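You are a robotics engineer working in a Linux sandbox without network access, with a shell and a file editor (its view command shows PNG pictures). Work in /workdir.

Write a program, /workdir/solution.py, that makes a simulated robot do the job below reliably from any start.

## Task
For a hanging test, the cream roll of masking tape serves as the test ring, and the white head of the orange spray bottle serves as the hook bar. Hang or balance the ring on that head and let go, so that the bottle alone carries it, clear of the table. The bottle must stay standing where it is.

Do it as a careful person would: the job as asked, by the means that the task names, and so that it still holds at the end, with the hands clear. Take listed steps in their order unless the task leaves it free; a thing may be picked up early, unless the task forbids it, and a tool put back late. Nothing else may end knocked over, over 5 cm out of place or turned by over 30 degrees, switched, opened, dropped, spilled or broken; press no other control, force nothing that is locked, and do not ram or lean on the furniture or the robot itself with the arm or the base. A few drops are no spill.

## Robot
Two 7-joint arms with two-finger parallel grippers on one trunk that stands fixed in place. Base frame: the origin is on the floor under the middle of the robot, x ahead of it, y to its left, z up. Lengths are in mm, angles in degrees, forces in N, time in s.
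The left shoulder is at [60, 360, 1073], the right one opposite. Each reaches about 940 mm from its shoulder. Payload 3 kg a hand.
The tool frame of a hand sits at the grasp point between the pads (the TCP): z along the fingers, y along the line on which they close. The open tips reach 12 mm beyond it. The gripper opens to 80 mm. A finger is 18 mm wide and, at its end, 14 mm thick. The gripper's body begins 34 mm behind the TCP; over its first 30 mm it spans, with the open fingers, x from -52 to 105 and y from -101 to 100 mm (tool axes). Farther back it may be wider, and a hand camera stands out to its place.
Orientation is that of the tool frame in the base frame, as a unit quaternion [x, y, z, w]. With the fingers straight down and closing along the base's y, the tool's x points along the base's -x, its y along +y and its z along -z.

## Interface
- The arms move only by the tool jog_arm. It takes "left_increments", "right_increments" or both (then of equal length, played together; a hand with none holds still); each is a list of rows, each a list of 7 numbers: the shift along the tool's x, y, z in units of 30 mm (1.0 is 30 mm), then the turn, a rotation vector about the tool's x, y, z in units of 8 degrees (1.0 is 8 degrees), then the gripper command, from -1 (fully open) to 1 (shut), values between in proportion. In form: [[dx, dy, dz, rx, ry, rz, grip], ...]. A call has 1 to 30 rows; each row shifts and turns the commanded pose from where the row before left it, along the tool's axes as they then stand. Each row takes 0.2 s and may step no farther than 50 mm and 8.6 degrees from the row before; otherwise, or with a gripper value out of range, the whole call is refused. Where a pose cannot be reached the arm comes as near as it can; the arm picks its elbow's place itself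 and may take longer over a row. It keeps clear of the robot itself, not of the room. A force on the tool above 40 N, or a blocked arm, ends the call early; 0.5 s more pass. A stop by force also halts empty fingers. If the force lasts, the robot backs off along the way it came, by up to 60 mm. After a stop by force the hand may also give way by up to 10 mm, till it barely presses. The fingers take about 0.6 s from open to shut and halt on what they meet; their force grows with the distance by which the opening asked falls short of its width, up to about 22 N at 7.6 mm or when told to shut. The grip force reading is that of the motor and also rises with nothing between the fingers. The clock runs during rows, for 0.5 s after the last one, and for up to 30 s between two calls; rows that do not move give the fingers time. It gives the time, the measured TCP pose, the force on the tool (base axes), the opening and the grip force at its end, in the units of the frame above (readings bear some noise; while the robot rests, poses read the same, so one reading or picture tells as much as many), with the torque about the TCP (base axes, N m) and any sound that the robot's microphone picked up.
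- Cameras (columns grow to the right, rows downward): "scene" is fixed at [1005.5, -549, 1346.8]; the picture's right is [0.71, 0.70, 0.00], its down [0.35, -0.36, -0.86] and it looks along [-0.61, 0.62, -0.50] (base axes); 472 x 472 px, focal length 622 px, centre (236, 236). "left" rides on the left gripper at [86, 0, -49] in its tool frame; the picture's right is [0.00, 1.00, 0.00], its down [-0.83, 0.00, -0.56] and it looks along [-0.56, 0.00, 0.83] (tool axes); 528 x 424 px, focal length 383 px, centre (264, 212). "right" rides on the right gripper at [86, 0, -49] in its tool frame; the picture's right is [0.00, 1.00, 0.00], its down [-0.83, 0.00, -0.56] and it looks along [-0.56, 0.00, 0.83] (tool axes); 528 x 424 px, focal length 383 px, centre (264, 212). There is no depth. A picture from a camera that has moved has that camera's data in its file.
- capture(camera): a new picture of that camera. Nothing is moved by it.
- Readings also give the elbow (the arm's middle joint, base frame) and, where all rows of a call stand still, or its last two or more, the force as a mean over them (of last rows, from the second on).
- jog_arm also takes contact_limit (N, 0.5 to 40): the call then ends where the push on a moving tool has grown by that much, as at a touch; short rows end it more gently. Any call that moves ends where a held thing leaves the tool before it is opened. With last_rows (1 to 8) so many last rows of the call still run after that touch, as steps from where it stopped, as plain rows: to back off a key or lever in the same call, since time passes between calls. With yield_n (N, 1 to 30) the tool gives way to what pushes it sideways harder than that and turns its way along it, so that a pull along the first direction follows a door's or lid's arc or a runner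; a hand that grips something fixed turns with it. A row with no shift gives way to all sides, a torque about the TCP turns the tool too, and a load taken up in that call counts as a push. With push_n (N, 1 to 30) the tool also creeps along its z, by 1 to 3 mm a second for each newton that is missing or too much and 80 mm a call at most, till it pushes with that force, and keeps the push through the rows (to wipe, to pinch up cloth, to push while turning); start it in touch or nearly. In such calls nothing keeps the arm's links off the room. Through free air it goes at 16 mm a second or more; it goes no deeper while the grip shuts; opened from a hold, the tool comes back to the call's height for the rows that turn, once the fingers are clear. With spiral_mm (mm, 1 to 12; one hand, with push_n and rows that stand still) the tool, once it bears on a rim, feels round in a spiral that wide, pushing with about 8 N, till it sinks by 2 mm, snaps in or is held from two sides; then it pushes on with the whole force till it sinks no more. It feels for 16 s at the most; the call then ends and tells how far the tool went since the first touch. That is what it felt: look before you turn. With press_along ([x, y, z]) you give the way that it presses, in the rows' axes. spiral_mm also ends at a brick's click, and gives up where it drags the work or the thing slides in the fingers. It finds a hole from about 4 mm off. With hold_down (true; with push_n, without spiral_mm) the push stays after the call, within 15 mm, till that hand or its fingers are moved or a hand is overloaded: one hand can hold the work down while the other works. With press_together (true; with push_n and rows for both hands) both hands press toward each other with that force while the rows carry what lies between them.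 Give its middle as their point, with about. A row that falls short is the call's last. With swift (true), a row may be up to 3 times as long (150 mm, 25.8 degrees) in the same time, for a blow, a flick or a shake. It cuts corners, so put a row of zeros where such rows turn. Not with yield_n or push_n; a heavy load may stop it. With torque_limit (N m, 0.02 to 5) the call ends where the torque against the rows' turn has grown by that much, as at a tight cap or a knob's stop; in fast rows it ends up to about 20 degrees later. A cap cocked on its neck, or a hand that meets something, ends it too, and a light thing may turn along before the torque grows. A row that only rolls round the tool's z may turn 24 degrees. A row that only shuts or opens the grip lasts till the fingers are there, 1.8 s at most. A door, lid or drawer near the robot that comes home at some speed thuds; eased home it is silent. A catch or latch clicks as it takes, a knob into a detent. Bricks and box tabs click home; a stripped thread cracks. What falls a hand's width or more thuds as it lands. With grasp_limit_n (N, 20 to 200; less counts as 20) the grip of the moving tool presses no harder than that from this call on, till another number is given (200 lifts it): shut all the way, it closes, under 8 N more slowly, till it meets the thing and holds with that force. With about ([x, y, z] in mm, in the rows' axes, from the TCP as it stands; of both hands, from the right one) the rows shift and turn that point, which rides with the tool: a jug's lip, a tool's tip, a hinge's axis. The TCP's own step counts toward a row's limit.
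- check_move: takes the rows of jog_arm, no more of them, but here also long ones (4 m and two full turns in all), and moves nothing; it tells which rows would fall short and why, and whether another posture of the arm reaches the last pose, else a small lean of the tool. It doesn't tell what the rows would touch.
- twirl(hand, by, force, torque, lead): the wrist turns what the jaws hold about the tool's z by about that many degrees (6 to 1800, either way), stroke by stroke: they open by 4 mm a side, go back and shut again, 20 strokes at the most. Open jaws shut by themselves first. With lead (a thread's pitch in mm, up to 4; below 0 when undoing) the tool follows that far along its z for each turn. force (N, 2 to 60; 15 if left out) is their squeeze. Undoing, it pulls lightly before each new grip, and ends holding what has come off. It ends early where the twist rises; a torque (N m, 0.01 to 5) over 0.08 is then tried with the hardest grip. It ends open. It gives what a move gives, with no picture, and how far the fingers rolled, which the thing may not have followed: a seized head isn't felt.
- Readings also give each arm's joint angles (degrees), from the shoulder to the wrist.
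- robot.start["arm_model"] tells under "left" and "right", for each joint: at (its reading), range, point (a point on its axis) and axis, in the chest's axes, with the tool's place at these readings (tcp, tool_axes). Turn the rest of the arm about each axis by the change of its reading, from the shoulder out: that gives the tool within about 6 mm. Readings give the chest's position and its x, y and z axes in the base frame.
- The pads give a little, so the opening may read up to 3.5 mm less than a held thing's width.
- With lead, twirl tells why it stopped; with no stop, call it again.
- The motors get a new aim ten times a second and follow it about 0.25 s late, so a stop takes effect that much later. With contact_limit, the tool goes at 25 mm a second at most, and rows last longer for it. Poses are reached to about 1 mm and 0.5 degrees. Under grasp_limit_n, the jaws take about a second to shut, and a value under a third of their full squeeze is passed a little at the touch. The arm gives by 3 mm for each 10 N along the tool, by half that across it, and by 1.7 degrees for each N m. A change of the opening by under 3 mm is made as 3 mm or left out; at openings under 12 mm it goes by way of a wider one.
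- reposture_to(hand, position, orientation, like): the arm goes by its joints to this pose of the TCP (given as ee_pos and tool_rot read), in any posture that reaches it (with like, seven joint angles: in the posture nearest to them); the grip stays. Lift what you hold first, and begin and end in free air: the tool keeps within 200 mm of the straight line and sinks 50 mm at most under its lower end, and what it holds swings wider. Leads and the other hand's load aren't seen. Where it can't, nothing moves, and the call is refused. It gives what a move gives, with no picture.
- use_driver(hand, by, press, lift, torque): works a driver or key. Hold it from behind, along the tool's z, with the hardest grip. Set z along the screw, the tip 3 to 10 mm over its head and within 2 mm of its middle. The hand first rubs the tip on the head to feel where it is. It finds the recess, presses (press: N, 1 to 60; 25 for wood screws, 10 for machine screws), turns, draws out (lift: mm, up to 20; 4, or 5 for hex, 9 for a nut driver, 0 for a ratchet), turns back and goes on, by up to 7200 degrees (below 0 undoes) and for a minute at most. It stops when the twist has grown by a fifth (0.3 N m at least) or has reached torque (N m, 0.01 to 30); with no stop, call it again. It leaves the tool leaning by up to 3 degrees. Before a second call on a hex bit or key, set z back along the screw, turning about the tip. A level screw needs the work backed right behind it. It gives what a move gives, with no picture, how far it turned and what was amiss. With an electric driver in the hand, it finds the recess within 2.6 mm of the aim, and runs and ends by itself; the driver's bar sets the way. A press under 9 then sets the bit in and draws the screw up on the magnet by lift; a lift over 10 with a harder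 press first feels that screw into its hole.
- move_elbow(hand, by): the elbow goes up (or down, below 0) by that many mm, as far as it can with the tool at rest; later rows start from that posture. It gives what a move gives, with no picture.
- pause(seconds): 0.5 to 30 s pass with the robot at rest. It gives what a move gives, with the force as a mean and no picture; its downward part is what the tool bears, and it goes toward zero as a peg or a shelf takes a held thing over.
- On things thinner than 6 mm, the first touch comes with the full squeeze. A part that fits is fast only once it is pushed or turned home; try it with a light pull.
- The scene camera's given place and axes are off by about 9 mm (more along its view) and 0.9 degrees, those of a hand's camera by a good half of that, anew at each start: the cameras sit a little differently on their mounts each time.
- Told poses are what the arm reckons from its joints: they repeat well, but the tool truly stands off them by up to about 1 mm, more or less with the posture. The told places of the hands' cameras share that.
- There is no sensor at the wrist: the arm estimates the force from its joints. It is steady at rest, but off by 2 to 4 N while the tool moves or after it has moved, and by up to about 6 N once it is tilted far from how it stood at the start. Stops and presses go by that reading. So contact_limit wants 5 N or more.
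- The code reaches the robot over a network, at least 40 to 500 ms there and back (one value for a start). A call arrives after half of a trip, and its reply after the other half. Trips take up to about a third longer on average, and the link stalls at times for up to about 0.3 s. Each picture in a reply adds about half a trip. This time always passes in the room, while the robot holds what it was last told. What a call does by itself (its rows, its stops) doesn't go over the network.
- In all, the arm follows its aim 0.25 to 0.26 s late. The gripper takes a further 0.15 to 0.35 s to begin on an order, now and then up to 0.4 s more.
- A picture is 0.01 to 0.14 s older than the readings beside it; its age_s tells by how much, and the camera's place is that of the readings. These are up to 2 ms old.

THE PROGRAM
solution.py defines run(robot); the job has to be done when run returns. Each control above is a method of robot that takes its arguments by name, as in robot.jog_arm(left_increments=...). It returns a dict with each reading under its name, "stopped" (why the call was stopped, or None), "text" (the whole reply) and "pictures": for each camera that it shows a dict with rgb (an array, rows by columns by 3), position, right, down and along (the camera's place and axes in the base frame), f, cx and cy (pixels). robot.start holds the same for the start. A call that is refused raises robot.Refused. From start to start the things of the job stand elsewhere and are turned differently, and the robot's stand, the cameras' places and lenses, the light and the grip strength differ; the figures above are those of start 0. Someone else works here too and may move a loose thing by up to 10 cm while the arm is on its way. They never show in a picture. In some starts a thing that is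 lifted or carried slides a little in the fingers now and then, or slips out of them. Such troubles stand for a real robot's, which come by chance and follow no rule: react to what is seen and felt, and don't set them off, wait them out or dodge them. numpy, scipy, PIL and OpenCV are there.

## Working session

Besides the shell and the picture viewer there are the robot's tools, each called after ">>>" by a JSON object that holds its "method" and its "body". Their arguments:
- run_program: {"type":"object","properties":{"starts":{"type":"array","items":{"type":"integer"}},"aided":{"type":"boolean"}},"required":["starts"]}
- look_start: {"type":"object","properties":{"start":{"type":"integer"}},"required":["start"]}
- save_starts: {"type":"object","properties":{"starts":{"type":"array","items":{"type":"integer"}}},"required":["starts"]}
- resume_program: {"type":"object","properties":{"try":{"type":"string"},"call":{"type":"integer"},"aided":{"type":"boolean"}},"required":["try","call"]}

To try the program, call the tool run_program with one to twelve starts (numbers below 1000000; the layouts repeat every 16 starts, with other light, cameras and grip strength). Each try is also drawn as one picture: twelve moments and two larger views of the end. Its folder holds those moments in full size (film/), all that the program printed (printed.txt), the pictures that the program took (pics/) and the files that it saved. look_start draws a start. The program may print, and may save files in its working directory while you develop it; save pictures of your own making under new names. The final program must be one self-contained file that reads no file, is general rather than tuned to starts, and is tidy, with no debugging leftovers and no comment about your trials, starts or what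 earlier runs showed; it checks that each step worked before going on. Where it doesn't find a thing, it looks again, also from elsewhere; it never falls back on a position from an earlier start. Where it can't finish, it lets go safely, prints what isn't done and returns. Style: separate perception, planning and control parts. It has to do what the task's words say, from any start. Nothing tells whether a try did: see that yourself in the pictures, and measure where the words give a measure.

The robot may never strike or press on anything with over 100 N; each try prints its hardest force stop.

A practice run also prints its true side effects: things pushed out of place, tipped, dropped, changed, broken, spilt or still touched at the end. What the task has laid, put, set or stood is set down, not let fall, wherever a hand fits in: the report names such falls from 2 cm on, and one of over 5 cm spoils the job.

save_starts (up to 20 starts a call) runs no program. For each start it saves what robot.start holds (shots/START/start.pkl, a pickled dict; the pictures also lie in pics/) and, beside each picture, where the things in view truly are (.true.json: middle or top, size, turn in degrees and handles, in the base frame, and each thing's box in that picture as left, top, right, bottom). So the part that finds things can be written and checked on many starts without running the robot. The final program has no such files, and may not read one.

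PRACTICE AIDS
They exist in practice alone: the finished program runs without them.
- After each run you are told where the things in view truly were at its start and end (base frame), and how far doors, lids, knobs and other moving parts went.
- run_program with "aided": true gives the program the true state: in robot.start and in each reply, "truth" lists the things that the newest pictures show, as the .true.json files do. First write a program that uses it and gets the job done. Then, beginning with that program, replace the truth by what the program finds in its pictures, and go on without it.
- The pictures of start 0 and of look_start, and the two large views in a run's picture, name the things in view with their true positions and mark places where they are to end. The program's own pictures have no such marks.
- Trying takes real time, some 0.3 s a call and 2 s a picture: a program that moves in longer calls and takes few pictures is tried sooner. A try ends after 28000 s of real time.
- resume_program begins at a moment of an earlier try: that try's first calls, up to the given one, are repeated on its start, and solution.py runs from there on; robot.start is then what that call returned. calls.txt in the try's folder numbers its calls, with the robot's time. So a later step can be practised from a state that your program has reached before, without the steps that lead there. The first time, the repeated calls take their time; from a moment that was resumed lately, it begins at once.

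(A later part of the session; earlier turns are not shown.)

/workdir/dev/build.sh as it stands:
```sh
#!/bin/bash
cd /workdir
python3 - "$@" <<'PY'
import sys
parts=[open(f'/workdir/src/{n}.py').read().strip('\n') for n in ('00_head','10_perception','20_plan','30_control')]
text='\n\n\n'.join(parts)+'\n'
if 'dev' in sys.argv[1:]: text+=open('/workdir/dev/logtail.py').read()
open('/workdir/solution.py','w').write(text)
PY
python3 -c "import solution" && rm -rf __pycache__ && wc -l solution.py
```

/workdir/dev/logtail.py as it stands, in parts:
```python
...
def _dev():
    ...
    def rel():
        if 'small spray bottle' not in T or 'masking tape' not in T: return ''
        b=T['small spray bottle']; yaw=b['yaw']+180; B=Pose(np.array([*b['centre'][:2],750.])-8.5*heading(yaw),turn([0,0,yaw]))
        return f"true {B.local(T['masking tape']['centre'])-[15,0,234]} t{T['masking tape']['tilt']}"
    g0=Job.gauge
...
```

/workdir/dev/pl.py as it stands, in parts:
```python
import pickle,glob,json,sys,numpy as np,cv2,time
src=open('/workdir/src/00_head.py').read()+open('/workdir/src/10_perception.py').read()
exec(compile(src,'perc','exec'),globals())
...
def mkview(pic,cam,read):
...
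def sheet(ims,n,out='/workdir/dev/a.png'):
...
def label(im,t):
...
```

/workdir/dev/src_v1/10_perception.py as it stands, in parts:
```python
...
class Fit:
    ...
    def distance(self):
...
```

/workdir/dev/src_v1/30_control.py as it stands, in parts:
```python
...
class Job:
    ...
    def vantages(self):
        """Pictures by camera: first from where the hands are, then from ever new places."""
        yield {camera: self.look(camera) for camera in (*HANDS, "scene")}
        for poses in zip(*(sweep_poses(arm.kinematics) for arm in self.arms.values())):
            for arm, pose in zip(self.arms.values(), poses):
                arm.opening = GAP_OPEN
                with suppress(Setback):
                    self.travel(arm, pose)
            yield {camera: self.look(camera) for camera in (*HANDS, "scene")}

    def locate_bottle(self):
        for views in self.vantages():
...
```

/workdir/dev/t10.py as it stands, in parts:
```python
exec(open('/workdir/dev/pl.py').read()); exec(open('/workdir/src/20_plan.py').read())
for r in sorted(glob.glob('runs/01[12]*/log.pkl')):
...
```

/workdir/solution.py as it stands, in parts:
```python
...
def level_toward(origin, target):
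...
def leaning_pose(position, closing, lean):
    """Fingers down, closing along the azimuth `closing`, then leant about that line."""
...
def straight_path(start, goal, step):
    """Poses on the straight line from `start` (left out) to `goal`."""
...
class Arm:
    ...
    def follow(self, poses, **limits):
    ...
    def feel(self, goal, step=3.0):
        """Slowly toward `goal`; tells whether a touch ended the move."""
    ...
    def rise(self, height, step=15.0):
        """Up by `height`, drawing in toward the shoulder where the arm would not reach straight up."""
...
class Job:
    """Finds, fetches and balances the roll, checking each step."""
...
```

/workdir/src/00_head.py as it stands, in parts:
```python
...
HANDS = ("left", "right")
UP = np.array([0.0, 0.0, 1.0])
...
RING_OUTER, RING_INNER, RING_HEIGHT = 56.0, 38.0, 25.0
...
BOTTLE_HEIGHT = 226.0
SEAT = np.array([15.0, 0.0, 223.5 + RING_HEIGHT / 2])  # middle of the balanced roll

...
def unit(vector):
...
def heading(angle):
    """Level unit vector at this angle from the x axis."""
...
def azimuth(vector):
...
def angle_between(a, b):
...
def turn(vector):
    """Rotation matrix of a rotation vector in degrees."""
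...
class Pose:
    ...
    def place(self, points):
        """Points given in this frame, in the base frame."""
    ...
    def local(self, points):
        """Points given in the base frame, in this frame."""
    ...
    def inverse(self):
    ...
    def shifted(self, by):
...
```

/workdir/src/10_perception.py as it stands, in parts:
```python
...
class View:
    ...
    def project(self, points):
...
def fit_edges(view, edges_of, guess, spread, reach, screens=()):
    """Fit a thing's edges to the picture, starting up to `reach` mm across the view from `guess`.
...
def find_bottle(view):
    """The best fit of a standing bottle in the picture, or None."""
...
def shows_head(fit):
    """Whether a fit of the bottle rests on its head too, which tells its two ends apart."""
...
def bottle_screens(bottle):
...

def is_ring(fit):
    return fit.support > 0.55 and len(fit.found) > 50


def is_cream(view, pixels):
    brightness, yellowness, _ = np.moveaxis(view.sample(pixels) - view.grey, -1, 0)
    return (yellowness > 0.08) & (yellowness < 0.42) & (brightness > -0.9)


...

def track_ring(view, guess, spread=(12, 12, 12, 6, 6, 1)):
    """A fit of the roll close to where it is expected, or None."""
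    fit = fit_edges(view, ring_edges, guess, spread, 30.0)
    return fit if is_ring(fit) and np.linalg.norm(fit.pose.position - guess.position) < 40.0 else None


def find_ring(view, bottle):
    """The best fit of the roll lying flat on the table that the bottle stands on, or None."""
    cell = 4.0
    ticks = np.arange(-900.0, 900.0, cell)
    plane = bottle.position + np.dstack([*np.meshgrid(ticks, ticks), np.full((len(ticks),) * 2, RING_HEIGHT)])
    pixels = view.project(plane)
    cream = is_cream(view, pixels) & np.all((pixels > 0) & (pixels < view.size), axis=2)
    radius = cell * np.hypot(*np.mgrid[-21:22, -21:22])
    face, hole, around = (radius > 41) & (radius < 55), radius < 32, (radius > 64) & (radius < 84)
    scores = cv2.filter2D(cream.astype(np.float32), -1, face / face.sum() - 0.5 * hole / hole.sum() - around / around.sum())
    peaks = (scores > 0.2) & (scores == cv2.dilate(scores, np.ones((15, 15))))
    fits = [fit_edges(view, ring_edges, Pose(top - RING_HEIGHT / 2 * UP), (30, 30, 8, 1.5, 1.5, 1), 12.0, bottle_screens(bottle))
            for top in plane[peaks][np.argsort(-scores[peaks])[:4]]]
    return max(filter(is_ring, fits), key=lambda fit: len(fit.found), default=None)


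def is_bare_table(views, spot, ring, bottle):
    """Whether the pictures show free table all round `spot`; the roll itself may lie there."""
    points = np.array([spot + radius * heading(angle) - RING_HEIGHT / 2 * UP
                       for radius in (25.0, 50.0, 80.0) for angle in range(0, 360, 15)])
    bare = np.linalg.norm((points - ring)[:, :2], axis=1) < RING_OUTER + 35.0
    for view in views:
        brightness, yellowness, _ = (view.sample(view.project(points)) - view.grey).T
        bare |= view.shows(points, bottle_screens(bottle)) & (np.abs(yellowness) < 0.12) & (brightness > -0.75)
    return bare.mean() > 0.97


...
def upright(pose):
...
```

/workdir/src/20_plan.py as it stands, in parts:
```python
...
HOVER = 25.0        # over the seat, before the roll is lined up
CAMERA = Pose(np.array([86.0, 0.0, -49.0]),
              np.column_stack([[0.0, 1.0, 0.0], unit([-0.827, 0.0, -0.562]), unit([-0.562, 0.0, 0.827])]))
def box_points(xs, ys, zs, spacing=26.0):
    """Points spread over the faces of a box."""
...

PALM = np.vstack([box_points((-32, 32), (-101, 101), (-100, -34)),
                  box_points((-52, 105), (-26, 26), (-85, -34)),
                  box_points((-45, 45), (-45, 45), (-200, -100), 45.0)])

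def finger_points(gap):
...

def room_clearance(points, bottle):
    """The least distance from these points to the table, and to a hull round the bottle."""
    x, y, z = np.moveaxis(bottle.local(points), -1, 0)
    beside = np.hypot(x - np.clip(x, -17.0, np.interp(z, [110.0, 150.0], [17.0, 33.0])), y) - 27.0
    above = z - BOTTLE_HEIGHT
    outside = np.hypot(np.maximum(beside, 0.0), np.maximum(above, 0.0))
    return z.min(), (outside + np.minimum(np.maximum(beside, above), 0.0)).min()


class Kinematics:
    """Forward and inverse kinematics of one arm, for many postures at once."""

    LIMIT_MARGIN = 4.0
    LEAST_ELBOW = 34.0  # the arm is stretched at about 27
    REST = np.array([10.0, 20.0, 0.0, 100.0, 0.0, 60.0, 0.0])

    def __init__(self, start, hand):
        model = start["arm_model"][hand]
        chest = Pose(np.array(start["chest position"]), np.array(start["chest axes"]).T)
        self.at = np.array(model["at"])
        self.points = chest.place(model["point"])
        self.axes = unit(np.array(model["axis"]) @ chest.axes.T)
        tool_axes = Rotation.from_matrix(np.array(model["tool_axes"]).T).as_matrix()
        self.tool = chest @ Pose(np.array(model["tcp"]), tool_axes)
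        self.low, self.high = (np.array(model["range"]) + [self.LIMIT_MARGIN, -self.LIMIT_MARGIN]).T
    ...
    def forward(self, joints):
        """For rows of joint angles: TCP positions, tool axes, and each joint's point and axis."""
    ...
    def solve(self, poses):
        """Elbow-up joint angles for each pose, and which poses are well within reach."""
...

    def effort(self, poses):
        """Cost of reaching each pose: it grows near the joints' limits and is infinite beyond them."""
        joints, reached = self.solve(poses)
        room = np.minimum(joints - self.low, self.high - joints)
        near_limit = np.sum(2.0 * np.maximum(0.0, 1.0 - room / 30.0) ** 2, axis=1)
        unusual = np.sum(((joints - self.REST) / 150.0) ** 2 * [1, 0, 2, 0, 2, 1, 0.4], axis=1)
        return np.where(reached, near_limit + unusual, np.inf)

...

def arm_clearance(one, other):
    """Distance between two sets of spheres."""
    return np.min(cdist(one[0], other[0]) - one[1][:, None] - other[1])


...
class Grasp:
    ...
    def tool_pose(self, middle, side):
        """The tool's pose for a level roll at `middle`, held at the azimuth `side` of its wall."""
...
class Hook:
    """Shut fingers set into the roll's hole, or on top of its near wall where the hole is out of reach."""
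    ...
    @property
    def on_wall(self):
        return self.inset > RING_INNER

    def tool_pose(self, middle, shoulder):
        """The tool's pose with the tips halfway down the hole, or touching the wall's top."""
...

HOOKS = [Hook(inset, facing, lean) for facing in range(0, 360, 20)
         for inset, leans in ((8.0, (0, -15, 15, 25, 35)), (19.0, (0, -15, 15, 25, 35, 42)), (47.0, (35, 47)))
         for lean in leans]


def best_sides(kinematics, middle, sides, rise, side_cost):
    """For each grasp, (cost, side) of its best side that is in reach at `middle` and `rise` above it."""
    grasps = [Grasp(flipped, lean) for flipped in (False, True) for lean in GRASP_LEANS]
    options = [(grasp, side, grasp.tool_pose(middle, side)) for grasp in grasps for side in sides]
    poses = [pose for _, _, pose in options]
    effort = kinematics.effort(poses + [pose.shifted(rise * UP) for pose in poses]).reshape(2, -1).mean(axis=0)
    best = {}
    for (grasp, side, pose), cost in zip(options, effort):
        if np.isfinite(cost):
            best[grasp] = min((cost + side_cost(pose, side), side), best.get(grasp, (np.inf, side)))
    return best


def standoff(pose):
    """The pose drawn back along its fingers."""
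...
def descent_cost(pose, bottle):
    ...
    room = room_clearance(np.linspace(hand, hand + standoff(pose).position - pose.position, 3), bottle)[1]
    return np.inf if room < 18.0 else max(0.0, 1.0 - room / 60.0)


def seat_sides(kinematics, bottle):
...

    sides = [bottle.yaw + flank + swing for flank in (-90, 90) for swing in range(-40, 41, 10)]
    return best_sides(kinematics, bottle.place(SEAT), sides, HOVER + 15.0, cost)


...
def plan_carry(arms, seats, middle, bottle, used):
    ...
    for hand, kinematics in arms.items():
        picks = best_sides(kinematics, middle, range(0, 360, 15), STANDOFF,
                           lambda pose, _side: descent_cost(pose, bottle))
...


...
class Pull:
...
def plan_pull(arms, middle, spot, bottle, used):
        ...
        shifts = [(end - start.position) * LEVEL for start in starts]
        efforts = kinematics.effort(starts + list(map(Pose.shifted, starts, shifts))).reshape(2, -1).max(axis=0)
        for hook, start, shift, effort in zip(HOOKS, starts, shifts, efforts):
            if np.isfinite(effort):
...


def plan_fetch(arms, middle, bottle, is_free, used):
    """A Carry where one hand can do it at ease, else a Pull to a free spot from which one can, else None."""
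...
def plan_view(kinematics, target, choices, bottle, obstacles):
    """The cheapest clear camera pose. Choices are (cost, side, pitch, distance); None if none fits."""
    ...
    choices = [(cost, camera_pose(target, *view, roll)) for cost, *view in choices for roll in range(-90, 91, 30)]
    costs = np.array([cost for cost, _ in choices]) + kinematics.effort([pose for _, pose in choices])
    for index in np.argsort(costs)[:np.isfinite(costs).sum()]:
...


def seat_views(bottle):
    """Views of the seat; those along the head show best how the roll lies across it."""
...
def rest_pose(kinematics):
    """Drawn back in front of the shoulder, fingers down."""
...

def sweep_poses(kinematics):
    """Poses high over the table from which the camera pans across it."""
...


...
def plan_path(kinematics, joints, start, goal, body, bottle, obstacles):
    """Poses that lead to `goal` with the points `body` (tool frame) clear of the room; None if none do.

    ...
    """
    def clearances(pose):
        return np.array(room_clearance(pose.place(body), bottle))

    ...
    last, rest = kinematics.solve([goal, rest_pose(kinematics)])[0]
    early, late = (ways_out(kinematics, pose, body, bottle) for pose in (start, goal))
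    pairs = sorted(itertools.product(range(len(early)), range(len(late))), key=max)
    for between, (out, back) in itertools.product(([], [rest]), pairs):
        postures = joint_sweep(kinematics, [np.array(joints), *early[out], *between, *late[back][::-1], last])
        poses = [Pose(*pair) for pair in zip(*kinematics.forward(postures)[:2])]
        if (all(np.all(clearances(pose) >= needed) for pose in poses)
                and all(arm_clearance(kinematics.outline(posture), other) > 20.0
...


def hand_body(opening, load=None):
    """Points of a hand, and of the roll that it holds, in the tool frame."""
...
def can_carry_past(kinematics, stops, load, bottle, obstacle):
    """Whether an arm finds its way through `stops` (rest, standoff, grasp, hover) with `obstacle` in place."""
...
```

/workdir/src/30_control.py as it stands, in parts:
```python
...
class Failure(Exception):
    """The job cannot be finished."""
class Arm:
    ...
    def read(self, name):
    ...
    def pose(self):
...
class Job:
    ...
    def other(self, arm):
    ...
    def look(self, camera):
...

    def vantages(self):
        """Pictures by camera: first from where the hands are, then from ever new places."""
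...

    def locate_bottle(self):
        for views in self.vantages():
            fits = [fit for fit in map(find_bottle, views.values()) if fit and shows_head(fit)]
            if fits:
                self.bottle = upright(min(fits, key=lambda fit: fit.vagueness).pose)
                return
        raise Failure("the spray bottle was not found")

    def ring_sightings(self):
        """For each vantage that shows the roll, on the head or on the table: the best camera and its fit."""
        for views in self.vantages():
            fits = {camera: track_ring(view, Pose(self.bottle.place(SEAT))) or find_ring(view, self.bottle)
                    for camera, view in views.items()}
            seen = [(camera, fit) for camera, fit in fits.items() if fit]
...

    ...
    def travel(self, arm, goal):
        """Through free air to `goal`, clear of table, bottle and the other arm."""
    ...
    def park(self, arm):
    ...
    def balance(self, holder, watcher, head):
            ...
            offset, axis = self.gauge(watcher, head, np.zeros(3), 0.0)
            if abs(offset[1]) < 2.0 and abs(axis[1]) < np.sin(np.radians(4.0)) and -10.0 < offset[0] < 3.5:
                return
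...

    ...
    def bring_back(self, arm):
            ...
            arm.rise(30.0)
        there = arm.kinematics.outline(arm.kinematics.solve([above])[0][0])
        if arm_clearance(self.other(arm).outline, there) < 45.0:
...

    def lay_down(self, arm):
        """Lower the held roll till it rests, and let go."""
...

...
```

```bash
cd /workdir && python3 - <<'EOF'
def sub(path, old, new):
    s=open(path).read(); assert s.count(old)==1,(path,old,s.count(old)); open(path,'w').write(s.replace(old,new))
def between(path,a,b,new):
    s=open(path).read(); i=s.index(a); j=s.index(b,i); open(path,'w').write(s[:i]+new+s[j:])
H,V,P,C='src/00_head.py','src/10_perception.py','src/20_plan.py','src/30_control.py'
sub(H,"SEAT = np.array([15.0,","SEAT = np.array([14.0,")

# perception: depth search for the roll
between(V,'def track_ring(','def find_ring(','''def fit_ring(view, guess, spread, reach, screens=()):
    """A fit of the roll that starts at `guess`, or failing that nearer or farther on the same ray; or None."""
    sight = unit(guess.position - view.camera.position)
    fits = (fit_edges(view, ring_edges, guess.shifted(depth * sight), spread, reach, screens)
            for depth in (0.0, -14.0, 14.0, -28.0, 28.0))
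    return next((fit for fit in fits if fit.support > 0.55 and len(fit.found) > 50), None)


def track_ring(view, guess):
    """A fit of the roll close to where it is expected, or None."""
    fit = fit_ring(view, guess, (12, 12, 12, 6, 6, 1), 30.0)
    return fit if fit and np.linalg.norm(fit.pose.position - guess.position) < 45.0 else None


''')
between(V,'def is_ring(','def is_cream(','')
between(V,'    fits = [fit_edges(view, ring_edges, Pose(top','def is_bare_table','''    fits = [fit_ring(view, Pose(top - RING_HEIGHT / 2 * UP), (30, 30, 8, 1.5, 1.5, 1), 12.0, bottle_screens(bottle))
            for top in plane[peaks][np.argsort(-scores[peaks])[:4]]]
    return max(filter(None, fits), key=lambda fit: len(fit.found), default=None)


''')

# planning: the arm's links count, too
between(P,'def room_clearance(','class Kinematics','''def bottle_distance(points, bottle):
    """Each point's distance to a hull round the bottle."""
    x, y, z = np.moveaxis(bottle.local(points), -1, 0)
    beside = np.hypot(x - np.clip(x, -17.0, np.interp(z, [110.0, 150.0], [17.0, 33.0])), y) - 27.0
    above = z - BOTTLE_HEIGHT
    return np.hypot(np.maximum(beside, 0.0), np.maximum(above, 0.0)) + np.minimum(np.maximum(beside, above), 0.0)


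def room_clearance(points, bottle, radii=0.0):
    """The least distance from these points, or spheres, to the table and to the bottle."""
    return np.array([np.min(points[..., 2] - bottle.position[2] - radii), np.min(bottle_distance(points, bottle) - radii)])


def nearness_cost(room):
    """Cost of passing the bottle with this much room."""
    return np.where(room < 18.0, np.inf, np.maximum(0.0, 1.0 - room / 60.0))


''')
between(P,'    def effort(self','def arm_clearance(','''    def effort(self, poses, bottle):
        """Cost of reaching each pose: it grows as joints near their limits and links near the bottle."""
        joints, reached = self.solve(poses)
        room = np.minimum(joints - self.low, self.high - joints)
        near_limit = np.sum(2.0 * np.maximum(0.0, 1.0 - room / 30.0) ** 2, axis=1)
        unusual = np.sum(((joints - self.REST) / 150.0) ** 2 * [1, 0, 2, 0, 2, 1, 0.4], axis=1)
        near_bottle = nearness_cost(np.min(bottle_distance(self.links(joints), bottle) - self.LINK_RADII, axis=1))
        return np.where(reached, near_limit + unusual + near_bottle, np.inf)

    def links(self, joints):
        """For rows of joint angles, the centres of the spheres that cover the arm down to its flange."""
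        _, _, points, axes = self.forward(joints)
        shoulder, elbow, wrist = points[:, 1], points[:, 3], points[:, 5]
        flange = wrist + 88.0 * unit(np.cross(axes[:, 6], np.cross(points[:, 6] - wrist, axes[:, 6])))
        return np.stack([*np.linspace(shoulder, elbow, 5)[:-1], *np.linspace(elbow, wrist, 6),
                         *(np.linspace(elbow, wrist, 6)[3:] - 80.0 * axes[:, 5]),
                         flange - 30.0 * axes[:, 6], flange + 50.0 * axes[:, 6]], axis=1)

    def outline(self, joints):
        """Spheres (centres, radii) that cover the arm and its hand in one posture."""
        posture = np.array([joints], float)
        position, frame, _, _ = (item[0] for item in self.forward(posture))
        hand = Pose(position, frame).place(np.vstack([PALM, finger_points(80.0)]))
        return np.vstack([self.links(posture)[0], hand]), np.r_[self.LINK_RADII, np.full(len(hand), 5.0)]


''')
sub(P,"    REST = np.array([10.0, 20.0, 0.0, 100.0, 0.0, 60.0, 0.0])\n","    REST = np.array([10.0, 20.0, 0.0, 100.0, 0.0, 60.0, 0.0])\n    LINK_RADII = np.repeat([65.0, 48.0, 55.0], [10, 3, 2])  # upper arm and forearm, its bulge, the wrist\n")
sub(P,"def best_sides(kinematics, middle, sides, rise, side_cost):","def best_sides(kinematics, bottle, middle, sides, rise, side_cost):")
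sub(P,"for pose in poses]).reshape(2, -1).mean(axis=0)","for pose in poses], bottle).reshape(2, -1).mean(axis=0)")
sub(P,"    return np.inf if room < 18.0 else max(0.0, 1.0 - room / 60.0)\n","    return float(nearness_cost(room))\n")
sub(P,"best_sides(kinematics, bottle.place(SEAT), sides","best_sides(kinematics, bottle, bottle.place(SEAT), sides")
sub(P,"best_sides(kinematics, middle, range","best_sides(kinematics, bottle, middle, range")
sub(P,"""        efforts = kinematics.effort(starts + list(map(Pose.shifted, starts, shifts))).reshape(2, -1).max(axis=0)
""","""        stages = [start.shifted(share * shift) for share in (0.0, 0.5, 1.0) for start, shift in zip(starts, shifts)]
        efforts = kinematics.effort(stages, bottle).reshape(3, -1).max(axis=0)
""")
sub(P,"kinematics.effort([pose for _, pose in choices])","kinematics.effort([pose for _, pose in choices], bottle)")
between(P,'    def clearances(pose):','    early, late =','''    def clearances(posture, pose):
        arm = room_clearance(kinematics.links(posture[None]), bottle, kinematics.LINK_RADII)
        return np.r_[room_clearance(pose.place(body), bottle), arm]

    first, (last, rest) = np.array(joints), kinematics.solve([goal, rest_pose(kinematics)])[0]
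    needed = np.minimum(30.0, np.minimum(clearances(first, start), clearances(last, goal)) - 4.0)
''')
sub(P,"[np.array(joints), *early[out]","[first, *early[out]")
sub(P,"all(np.all(clearances(pose) >= needed) for pose in poses)","all(np.all(clearances(*stage) >= needed) for stage in zip(postures, poses))")
sub(P,'''def sweep_poses(''','''def aimed_pose(kinematics, target):
    """At the resting place, with the camera turned toward `target`."""
    rest = rest_pose(kinematics)
    sight = target - rest.place(CAMERA.position)
    pitch = angle_between(CAMERA.axes[:, 2], UP) - angle_between(sight, -UP)
    return Pose(rest.position, turn(azimuth(sight) * UP) @ turn([0.0, pitch, 0.0]) @ rest.axes)


def sweep_poses(''')
sub(P,'''    def on_wall(self):
        return self.inset > RING_INNER
''','''    def on_wall(self):
        return self.inset > RING_INNER - 10.0
''')
sub(P,'''HOOKS = [Hook(inset, facing, lean) for facing in range(0, 360, 20)
         for inset, leans in ((8.0, (0, -15, 15, 25, 35)), (19.0, (0, -15, 15, 25, 35, 42)), (47.0, (35, 47)))
         for lean in leans]''','''HOOK_LEANS = {8.0: (0, -15, 15, 25, 35), 19.0: (0, -15, 15, 25, 35, 42), 33.0: (35, 47), 45.0: (47,)}  # by inset
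HOOKS = [Hook(inset, facing, lean) for inset, leans in HOOK_LEANS.items() for lean in leans for facing in range(0, 360, 20)]''')

# control
between(C,'    def locate_bottle(','    def ring_sightings','''    def locate_bottle(self):
        """Find the bottle with a hand's camera; a distant or partial view only tells where to look."""
        for views in self.vantages():
            fit = min(filter(None, map(find_bottle, views.values())), default=None,
                      key=lambda fit: (not shows_head(fit), fit.vagueness))
            if fit and (fit.view is views["scene"] or not shows_head(fit)):
                fit = find_bottle(self.look_at(fit.pose.place(BOTTLE_HEIGHT / 2 * UP)))
            if fit and shows_head(fit):
                self.bottle = upright(fit.pose)
                return
        raise Failure("the spray bottle was not found")

''')
sub(C,'''    def vantages(self):''','''    def look_at(self, target):
        """A picture of `target`, taken by the nearer hand from a safe distance."""
        arm = min(self.arms.values(), key=lambda arm: np.linalg.norm(arm.kinematics.shoulder - target))
        with suppress(Setback, self.robot.Refused):
            self.travel(arm, aimed_pose(arm.kinematics, target))
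        return self.look(arm.hand)

    def vantages(self):''')
sub(C,"and -10.0 < offset[0] < 3.5:","and -18.0 < offset[0] < 3.0:")
between(C,'        there = arm.kinematics.outline(','    def lay_down','''        with suppress(Setback):
            self.park(self.other(arm))
        self.travel(arm, above)

''')
sub('dev/logtail.py',"-[15,0,234]} t{","-[14,0,234]} t{")
EOF
dev/build.sh dev
cat > dev/t11.py <<'EOF'
exec(open('/workdir/dev/pl.py').read()); exec(open('/workdir/src/20_plan.py').read())
d=pickle.load(open('shots/0/start.pkl','rb')); arms={h:Kinematics(d,h) for h in HANDS}
ims=[]
for r,i in (('013_start41',2),('013_start41',18),('013_start48',11),('013_start49',9),('013_start45',11),('013_start43',9)):
    e=pickle.load(open(f'runs/{r}/log.pkl','rb'))[i]; v=mkview(e['pic'],e['cam'],e['read']); im=np.ascontiguousarray(np.clip(v.rgb*1.3,0,255).astype(np.uint8))
    for h in HANDS:
        c=arms[h].links(np.array([e['read'][h+'_joint angles']]))[0]
        for n,(p,rad) in enumerate(zip(c,Kinematics.LINK_RADII)):
            z=v.camera.local(p)[2]
            if z>100: cv2.circle(im,tuple(v.project(p).astype(int)),int(rad*v.focal/z),(255,0,0) if 10<=n<13 else (0,255,0),1)
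    ims.append(label(cv2.resize(im,(500,500)),r+e['cam']))
sheet(ims,3)
for h in HANDS:
    for t in ([685,0,863],[885,-150,863],[685,-200,863]):
        p=aimed_pose(arms[h],np.array(t)); print(h,t,(p@CAMERA).local(t),arms[h].solve([p])[1])
EOF
python3 dev/t11.py
```

```text
1346 solution.py
left [685, 0, 863] [-65.1  49.8 604.5] [ True]
left [885, -150, 863] [-60.7  61.2 814.6] [ True]
left [685, -200, 863] [-75.2  66.6 758.1] [ True]
right [685, 0, 863] [ 65.1  49.9 604.6] [ True]
right [885, -150, 863] [ 32.7  42.6 649. ] [ True]
right [685, -200, 863] [ 39.4  24.3 494.2] [ True]
```

View /workdir/dev/a.png

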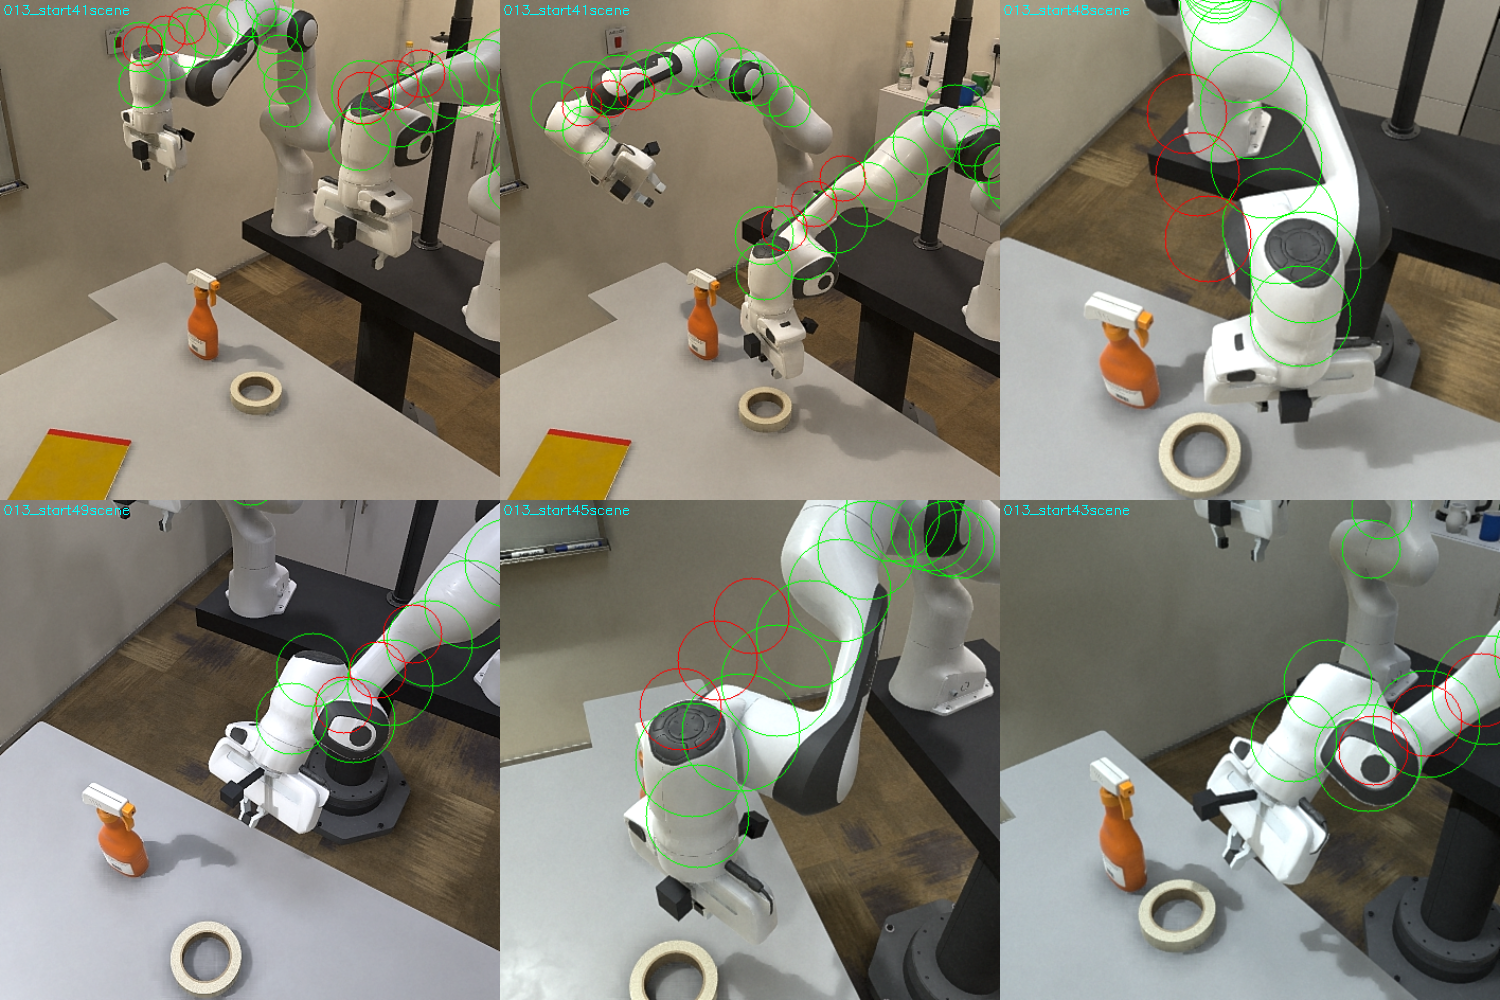

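```bash
cd /workdir && python3 - <<'EOF'
def sub(path, old, new):
    s=open(path).read(); assert s.count(old)==1,(path,old,s.count(old)); open(path,'w').write(s.replace(old,new))
P='src/20_plan.py'
sub(P,"[3:] - 80.0 * axes[:, 5])","[3:] + 75.0 * axes[:, 5])")
sub(P,"box_points((-52, 105), (-26, 26), (-85, -34))","box_points((-52, 105), (-26, 26), (-105, -34))")
sub(P,"np.repeat([65.0, 48.0, 55.0], [10, 3, 2])  # upper arm and forearm, its bulge, the wrist","np.repeat([70.0, 55.0], [10, 5])")
EOF
python3 dev/t11.py >/dev/null
```

```text
(no output)
```

View /workdir/dev/a.png

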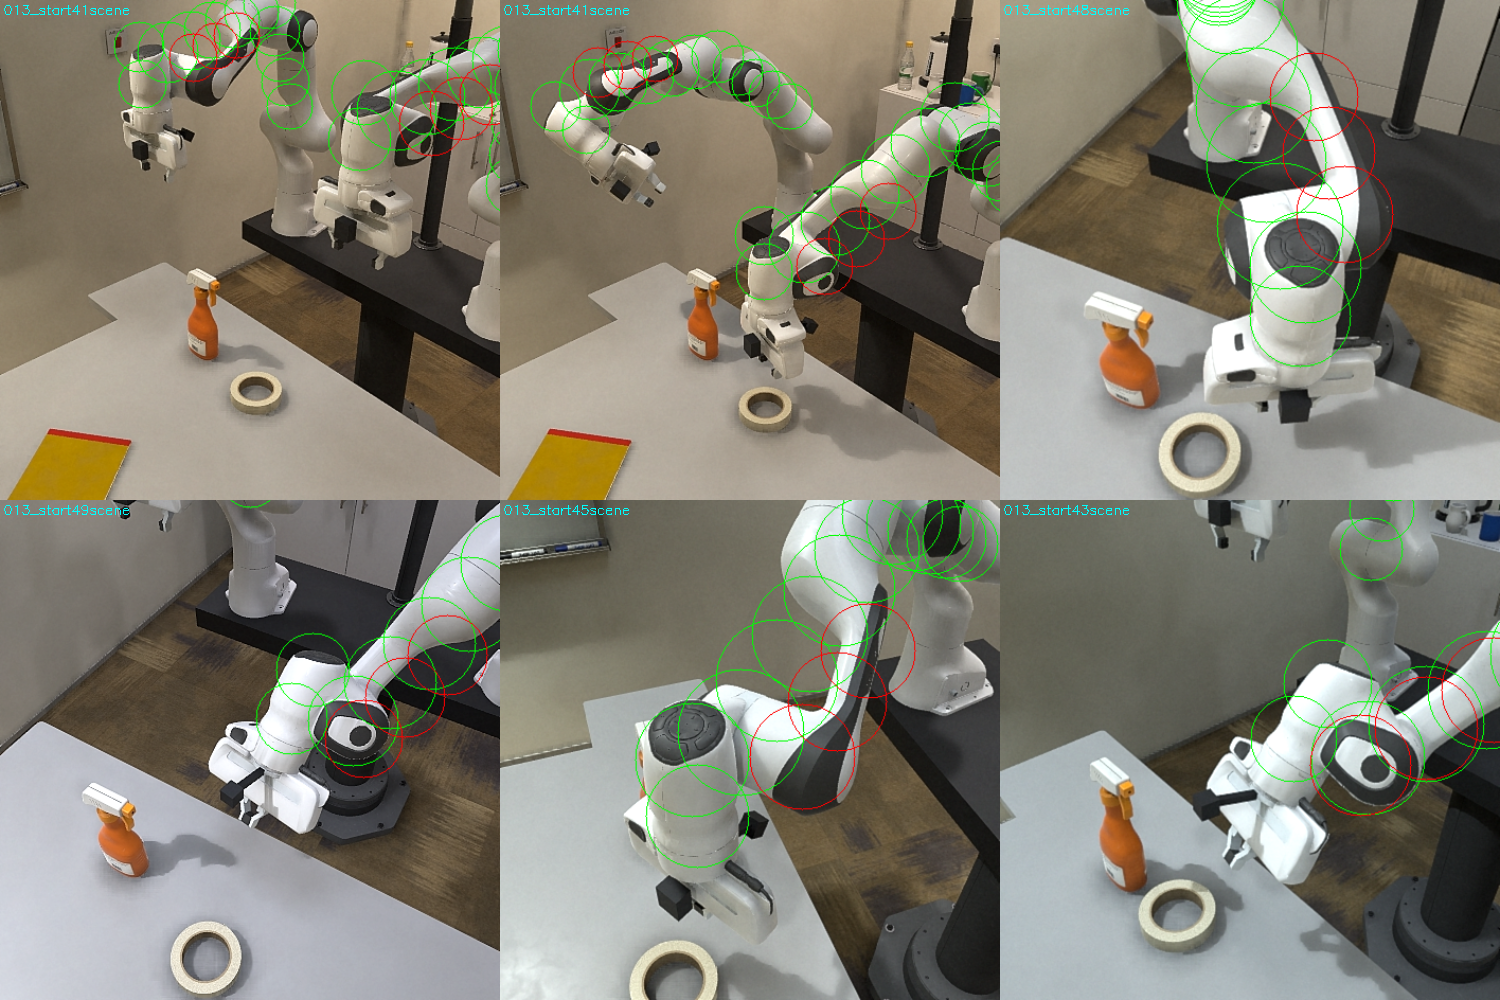

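```bash
cd /workdir && sed -i 's/box_points((-32, 32), (-101, 101), (-100, -34))/box_points((-32, 32), (-101, 101), (-150, -34))/; s/box_points((-45, 45), (-45, 45), (-200, -100), 45.0)/box_points((-45, 45), (-45, 45), (-190, -100), 45.0)/' src/20_plan.py && dev/build.sh dev && nproc && cat > dev/tplan3.py <<'EOF'
import os; os.environ['OMP_NUM_THREADS']=os.environ['OPENBLAS_NUM_THREADS']='1'
exec(open('/workdir/dev/pl.py').read()); exec(open('/workdir/src/20_plan.py').read())
from multiprocessing import Pool
d=pickle.load(open('shots/0/start.pkl','rb')); arms={h:Kinematics(d,h) for h in HANDS}
def solve(R,m):
    B=Pose(np.array([R[0]-15,R[1]-200.5,750.]),turn([0,0,90])); used=Counter(); free=lambda p:p[0]>R[0]-200+80; out=''
    for it in range(8):
        p=plan_fetch(arms,m,B,free,used)
        if p is None: return out+'NONE'
        k=arms[p.hand]; o=arms['left' if p.hand=='right' else 'right']; rest=rest_pose(k); q=k.solve([rest])[0][0]; ro=o.outline(o.solve([rest_pose(o)])[0][0])
        if isinstance(p,Pull):
            used[p.hand,p.hook]+=1
            if plan_path(k,q,rest,standoff(p.start),hand_body(0.),B,[ro]) is None: out+='p!'; continue
            out+=f"P{p.hand[0]}{p.hook.inset:.0f}>"; e=p.start.position+p.shift; m=np.r_[(e-22*unit(p.shift))[:2],762.5]; continue
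        used[p.hand,p.grasp]+=1
        hov=p.grasp.tool_pose(B.place(SEAT),p.seat_side).shifted(HOVER*UP); hq=k.solve([hov])[0][0]
        post=plan_view(o,B.place(SEAT-34*UP),seat_views(B),B,[k.outline(hq)])
        if post is None: out+='v!'; continue
        g=p.grasp.tool_pose(m,p.pick_side); stops=[rest,standoff(g),g.shifted(45*UP),hov]; load=g.inverse()@Pose(m); oq=o.solve([post])[0][0]
        if plan_path(o,o.solve([rest_pose(o)])[0][0],rest_pose(o),post,hand_body(80.),B,[k.outline(q)]) is None: out+='w!'; continue
        tag=''
        if not can_carry_past(k,stops,load,B,o.outline(oq)):
            tag='*'
            if not can_carry_past(k,stops,load,B,ro): out+='c!'; continue
            if plan_path(o,o.solve([rest_pose(o)])[0][0],rest_pose(o),post,hand_body(80.),B,[k.outline(hq)]) is None: out+='W!'; continue
        return out+f"C{p.hand[0]}{tag}"
    return out+'STUCK'
def job(R):
    t=time.time(); out=f"{R}: {solve(R,np.array([*R,762.5]))} ||"
    for rad in (70,100):
        for a in range(0,360,45): out+=' '+solve(R,np.array([*R,762.5])+rad*heading(a))
        out+=' ||'
    return out+f" {time.time()-t:.0f}s"
if __name__=='__main__':
    with Pool(os.cpu_count()) as p:
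        for o in p.imap(job,[(700,0),(900,50),(800,150),(850,100),(750,50),(750,100),(750,200),(700,150),(850,0),(700,50),(850,50)]): print(o,flush=True)
EOF
timeout 570 python3 dev/tplan3.py
```

```text
1346 solution.py
2
(700, 0): Cr* || Cr* Cr* Cr* Cr* Cr* Cr* Cr* Cr* || Cr* Cr* Cr* Cr* Cr* Cr* Cl Cl || 32s
(900, 50): Pl33>Cr* || NONE Pl45>Cr* Pl8>Cr* Pl8>Cr* Cr* Pl8>Cr Pr45>Cr NONE || NONE Pl45>Cr* Pl8>Cr* Pl8>Cr* Cr* Cr* Pl45>Cr* NONE || 113s
(800, 150): Cl || Cl Cl Cl Cl Cl Cl Cl Cl || Pl8>Cl Cl Cl Cl Cr* Cr* Cl Pl19>Cl || 36s
(850, 100): Pl8>Cr* || Pl33>Cr* Pl8>Cr* Pl8>Cr* Pl8>Cr* Cr* Cr* Pl19>Cr* Pl45>Cr* || Pl45>Cr* Pl8>Cr* Pl8>Cr* Pl8>Cr* Cr* Cr* Pl45>Cr* NONE || 79s
(750, 50): Cr* || Cl Cl Cr* Cr* Cr* Cr* Cr* Cl || Cl Cl Cl Cr* Cr* Cr* Cl Cl || 29s
(750, 100): Cl || Cl Cl Cl Cr* Cr* Cr* Cl Cl || Cl Cl Cl Cr* Cr* Cr* Cl Cl || 30s
(750, 200): Cl || Cl Cl Cl Cl Cl Cl Cl Cl || Cl Cl Cl Cl Cl Cl Cl Cl || 28s
(700, 150): Cl || Cl Cl Cl Cl Cl Cl Cl Cl || Cl Cl Cl Cl Cl Cl Cl Cl || 34s
(850, 0): Pl8>Cr* || Pl45>Cr* Pl33>Cr* Pl8>Cr* Cr* Cr* Cr* Pr19>Cr* Pl45>Cr* || NONE Pl33>Cr* Pl8>Cr* Cr* Cr* Cr* Pl45>Cr* NONE || 79s
(700, 50): Cr* || Cl Cl Cl Cr* Cr* Cl Cl Cl || Cl Cl Cl Cr* Cr* Cr* Cl Cl || 30s
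(850, 50): Pl8>Cr* || Pl33>Cr* Pl8>Cr* Pl8>Cr* Pl8>Cr* Cr* Cr* Pl8>Cr* Pl33>Cr* || Pl45>Cr* Pl33>Cr* Pl8>Cr* Pl8>Cr* Cr* Cr* Pl45>Cr* Pl45>Cr* || 83s
```

```bash
cd /workdir && dev/build.sh >/dev/null && cat >> solution.py <<'EOF'

def run(robot):
    import pickle
    np.set_printoptions(precision=1, suppress=True, linewidth=200)
    robot.start.setdefault('arm_model', pickle.load(open('/workdir/shots/1/start.pkl','rb'))['arm_model']) if 'arm_model' not in robot.start else None
    job=Job(robot); job.bottle=Pose(np.array([885,-150.5,750.]),turn([0,0,90])); arm=job.arms['left']; arm.opening=0.
    def ring():
        r=robot.capture(camera='scene'); return np.array([t for t in r['truth'] if t['name']=='masking tape'][0]['centre'],float)
    for inset,lean,force in ((45,47,8),(45,47,14),(45,47,20),(45,47,8),(45,47,14),(45,35,8),(45,35,14),(33,47,8),(33,47,14)):
        m=ring(); start=Hook(inset,255,lean).tool_pose(m,arm.kinematics.shoulder)
        job.travel(arm,start.shifted(40*UP)); st=arm.feel(start.shifted(-40*UP))
        a=arm.pose; tip=a.place(finger_points(0.)); low=tip[tip[:,2]<tip[:,2].min()+.5].mean(0); f0=arm.read('wrist_force'); m1=ring()
        shift=25*level_toward(m,arm.kinematics.shoulder)
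        s=arm.follow(straight_path(arm.pose,arm.pose.shifted(shift),8.),push_n=force,press_along=[float(p) for p in -UP@arm.pose.axes])
        print(inset,lean,force,'ring',m,'touch',st,'tip r',np.linalg.norm((low-m)[:2]).round(1),'z',low[2].round(1),f0,'ring moved at touch',m1-m,'hand',arm.pose.position-a.position,'ring',ring()-m1,arm.read('wrist_force'),s)
        arm.rise(45.)
EOF
```

```text
(no output)
```

>>> {"method": "resume_program", "body": {"try": "013_start49", "call": 15, "aided": true}}

```text
start 49: the program ran to its end; ended at 128 s after 63 calls; force stops 0; side effects: none; picture: runs/014_start49/film.png
truly, at the start (base frame, mm): masking tape middle [900.0, 50.0, 762.0], turned -90.0 degrees; small spray bottle middle [885.0, -142.0, 862.0], turned -90.0 degrees; small spray bottle trigger middle [885.0, -111.0, 930.0], turned to -0.0 degrees (shut 0.0, open 20.0)
truly, at the end (base frame, mm): masking tape middle [920.0, 86.0, 806.0], turned -106.0 degrees; small spray bottle middle [885.0, -142.0, 862.0], turned -90.0 degrees; small spray bottle trigger middle [885.0, -111.0, 930.0], turned to -0.0 degrees (shut 0.0, open 20.0); left notepad cover middle [1271.0, 225.0, 755.0], turned to -0.0 degrees (shut 0.0, open 182.0); yellow notepad middle [1270.0, 226.0, 752.0], turned -49.0 degrees
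truly, parts that move: small spray bottle trigger turns from 0 (shut) to 20 (open) degrees: -0 at the start, -0 to -0 on the way, -0 at the end; left notepad cover turns from 0 (shut) to 182 (open) degrees: -0 at the start, -0 to -0 on the way, -0 at the end; right notepad cover turns from 0 (shut) to 182 (open) degrees: -0 at the start, -0 to -0 on the way, -0 at the end
45 47 8 ring [960.  72. 762.] touch True tip r 42.2 z 775.5 [-2.0, -2.3, 1.9] ring moved at touch [1. 2. 0.] hand [-2.4  2.8 -0.2] ring [-2.  0.  0.] [-1.2, -0.3, 5.0] None
45 47 14 ring [959.  74. 762.] touch True tip r 41.4 z 775.2 [-2.4, -0.6, 1.6] ring moved at touch [0. 0. 0.] hand [-25.2   6.9 -10.6] ring [0. 0. 0.] [-1.4, -0.2, 1.0] None
45 47 20 ring [959.  74. 762.] touch True tip r 41.2 z 775.4 [-2.2, 0.5, 1.0] ring moved at touch [0. 0. 0.] hand [-25.7   7.6 -16. ] ring [-50.  12.  43.] [-1.5, -0.6, 0.8] None
45 47 8 ring [916.  87. 806.] touch False tip r 42.8 z 779.3 [-2.1, -1.1, 0.6] ring moved at touch [ 4. -1.  0.] hand [-24.1   7.5 -14.3] ring [0. 0. 0.] [-0.5, -0.2, 1.1] None
45 47 14 ring [920.  86. 806.] touch False tip r 42.4 z 779.2 [-0.6, -0.5, 0.3] ring moved at touch [0. 0. 0.] hand [-23.8   7.9 -23.2] ring [0. 0. 0.] [-1.0, -0.3, 0.6] None
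45 35 8 ring [920.  86. 806.] touch False tip r 43.6 z 778.0 [-0.4, -0.5, 2.1] ring moved at touch [0. 0. 0.] hand [-24.   7.  -8.] ring [0. 0. 0.] [-0.2, -0.4, -0.3] None
45 35 14 ring [920.  86. 806.] touch False tip r 45.6 z 779.7 [-1.7, 0.1, 0.5] ring moved at touch [0. 0. 0.] hand [-24.    8.  -23.8] ring [0. 0. 0.] [-0.8, 0.5, -0.3] None
33 47 8 ring [920.  86. 806.] touch False tip r 31.0 z 778.3 [-2.5, -2.3, 0.9] ring moved at touch [0. 0. 0.] hand [-24.2   7.1 -12.8] ring [0. 0. 0.] [-0.1, -1.7, -0.2] None
33 47 14 ring [920.  86. 806.] touch False tip r 31.1 z 778.9 [-2.8, 0.0, 1.2] ring moved at touch [0. 0. 0.] hand [-24.2   6.8 -15.4] ring [0. 0. 0.] [-1.3, -0.6, 0.5] None
```

```bash
cd /workdir && dev/build.sh >/dev/null && cat >> solution.py <<'EOF'

def run(robot):
    np.set_printoptions(precision=1, suppress=True, linewidth=200)
    job=Job(robot); job.bottle=Pose(np.array([885,-150.5,750.]),turn([0,0,90])); arm=job.arms['left']
    def ring():
        r=robot.capture(camera='scene'); return np.array([t for t in r['truth'] if t['name']=='masking tape'][0]['centre'],float)
    for r,lean,roll,gap,force in ((43,47,0,0,6),(43,35,0,0,8),(43,47,0,0,10),(43,40,15,60,8),(43,40,-15,60,8),(43,40,15,60,12),(43,40,0,60,8),(43,35,0,0,12),(43,25,0,0,8),(43,35,0,0,8),(43,47,0,0,8),(36,47,0,0,8),(31,47,0,0,8)):
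        m=ring(); inward=level_toward(m,arm.kinematics.shoulder); arm.opening=gap
        P=leaning_pose(m,azimuth(inward)+90,lean); P=Pose(P.position,P.axes@turn([0,0,roll]))
        tips=np.array([[-9,s*gap/2,12] for s in (-1,1)],float); tip=max(tips,key=lambda t:P.place(t)[2])
        start=P.shifted(m+r*inward+12.5*UP-P.place(tip))
        if not arm.kinematics.solve([start])[1][0]: print(r,lean,roll,gap,'out of reach'); continue
        job.travel(arm,start.shifted(25*UP)); st=arm.feel(start.shifted(-6*UP),2.)
        a=arm.pose; low=a.place(tip); f0=arm.read('wrist_force'); m1=ring()
        s=arm.follow(straight_path(arm.pose,arm.pose.shifted(9*inward),3.),push_n=force,press_along=[float(p) for p in -UP@arm.pose.axes])
        print(r,lean,roll,gap,force,'ring',m,'touch',st,'tip r',np.linalg.norm((low-m)[:2]).round(1),'z',low[2].round(1),f0,'at touch',m1-m,'hand',arm.pose.position-a.position,'ring',ring()-m1,arm.read('wrist_force'),s)
        arm.rise(30.)
EOF
```

```text
(no output)
```

>>> {"method": "resume_program", "body": {"try": "013_start49", "call": 15, "aided": true}}

```text
start 49: the program ran to its end; ended at 42 s after 13 calls; force stops 0; side effects: none; picture: runs/015_start49/film.png
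truly, at the start (base frame, mm): masking tape middle [900.0, 50.0, 762.0], turned -90.0 degrees; small spray bottle middle [885.0, -142.0, 862.0], turned -90.0 degrees; small spray bottle trigger middle [885.0, -111.0, 930.0], turned to -0.0 degrees (shut 0.0, open 20.0)
truly, at the end (base frame, mm): masking tape middle [960.0, 72.0, 762.0], turned -88.0 degrees; small spray bottle middle [885.0, -142.0, 862.0], turned -90.0 degrees; small spray bottle trigger middle [885.0, -111.0, 930.0], turned to -0.0 degrees (shut 0.0, open 20.0)
truly, parts that move: small spray bottle trigger turns from 0 (shut) to 20 (open) degrees: -0 at the start, -0 to -0 on the way, -0 at the end
43 47 0 0 out of reach
43 35 0 0 out of reach
43 47 0 0 out of reach
43 40 15 60 out of reach
43 40 -15 60 out of reach
43 40 15 60 out of reach
43 40 0 60 out of reach
43 35 0 0 out of reach
43 25 0 0 out of reach
43 35 0 0 out of reach
43 47 0 0 out of reach
36 47 0 0 out of reach
31 47 0 0 out of reach
```

```bash
cd /workdir && sed -n 16,22p runs/013_start44/calls.txt && sed -i "s/Pose(np.array(\[885,-150.5,750.\]),turn(\[0,0,90\])); arm=job.arms\['left'\]/Pose(np.array([735,-150.5,750.]),turn([0,0,90])); arm=job.arms['left']; job.park(job.arms['right'])/" solution.py && tail -17 solution.py | head -5
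```

```text
16 35.8 s capture
17 37.5 s pause
18 39.7 s jog_arm
19 39.7 s capture
20 39.9 s capture
21 40.0 s capture
22 48.8 s jog_arm

def run(robot):
    np.set_printoptions(precision=1, suppress=True, linewidth=200)
    job=Job(robot); job.bottle=Pose(np.array([735,-150.5,750.]),turn([0,0,90])); arm=job.arms['left']; job.park(job.arms['right'])
    def ring():
```

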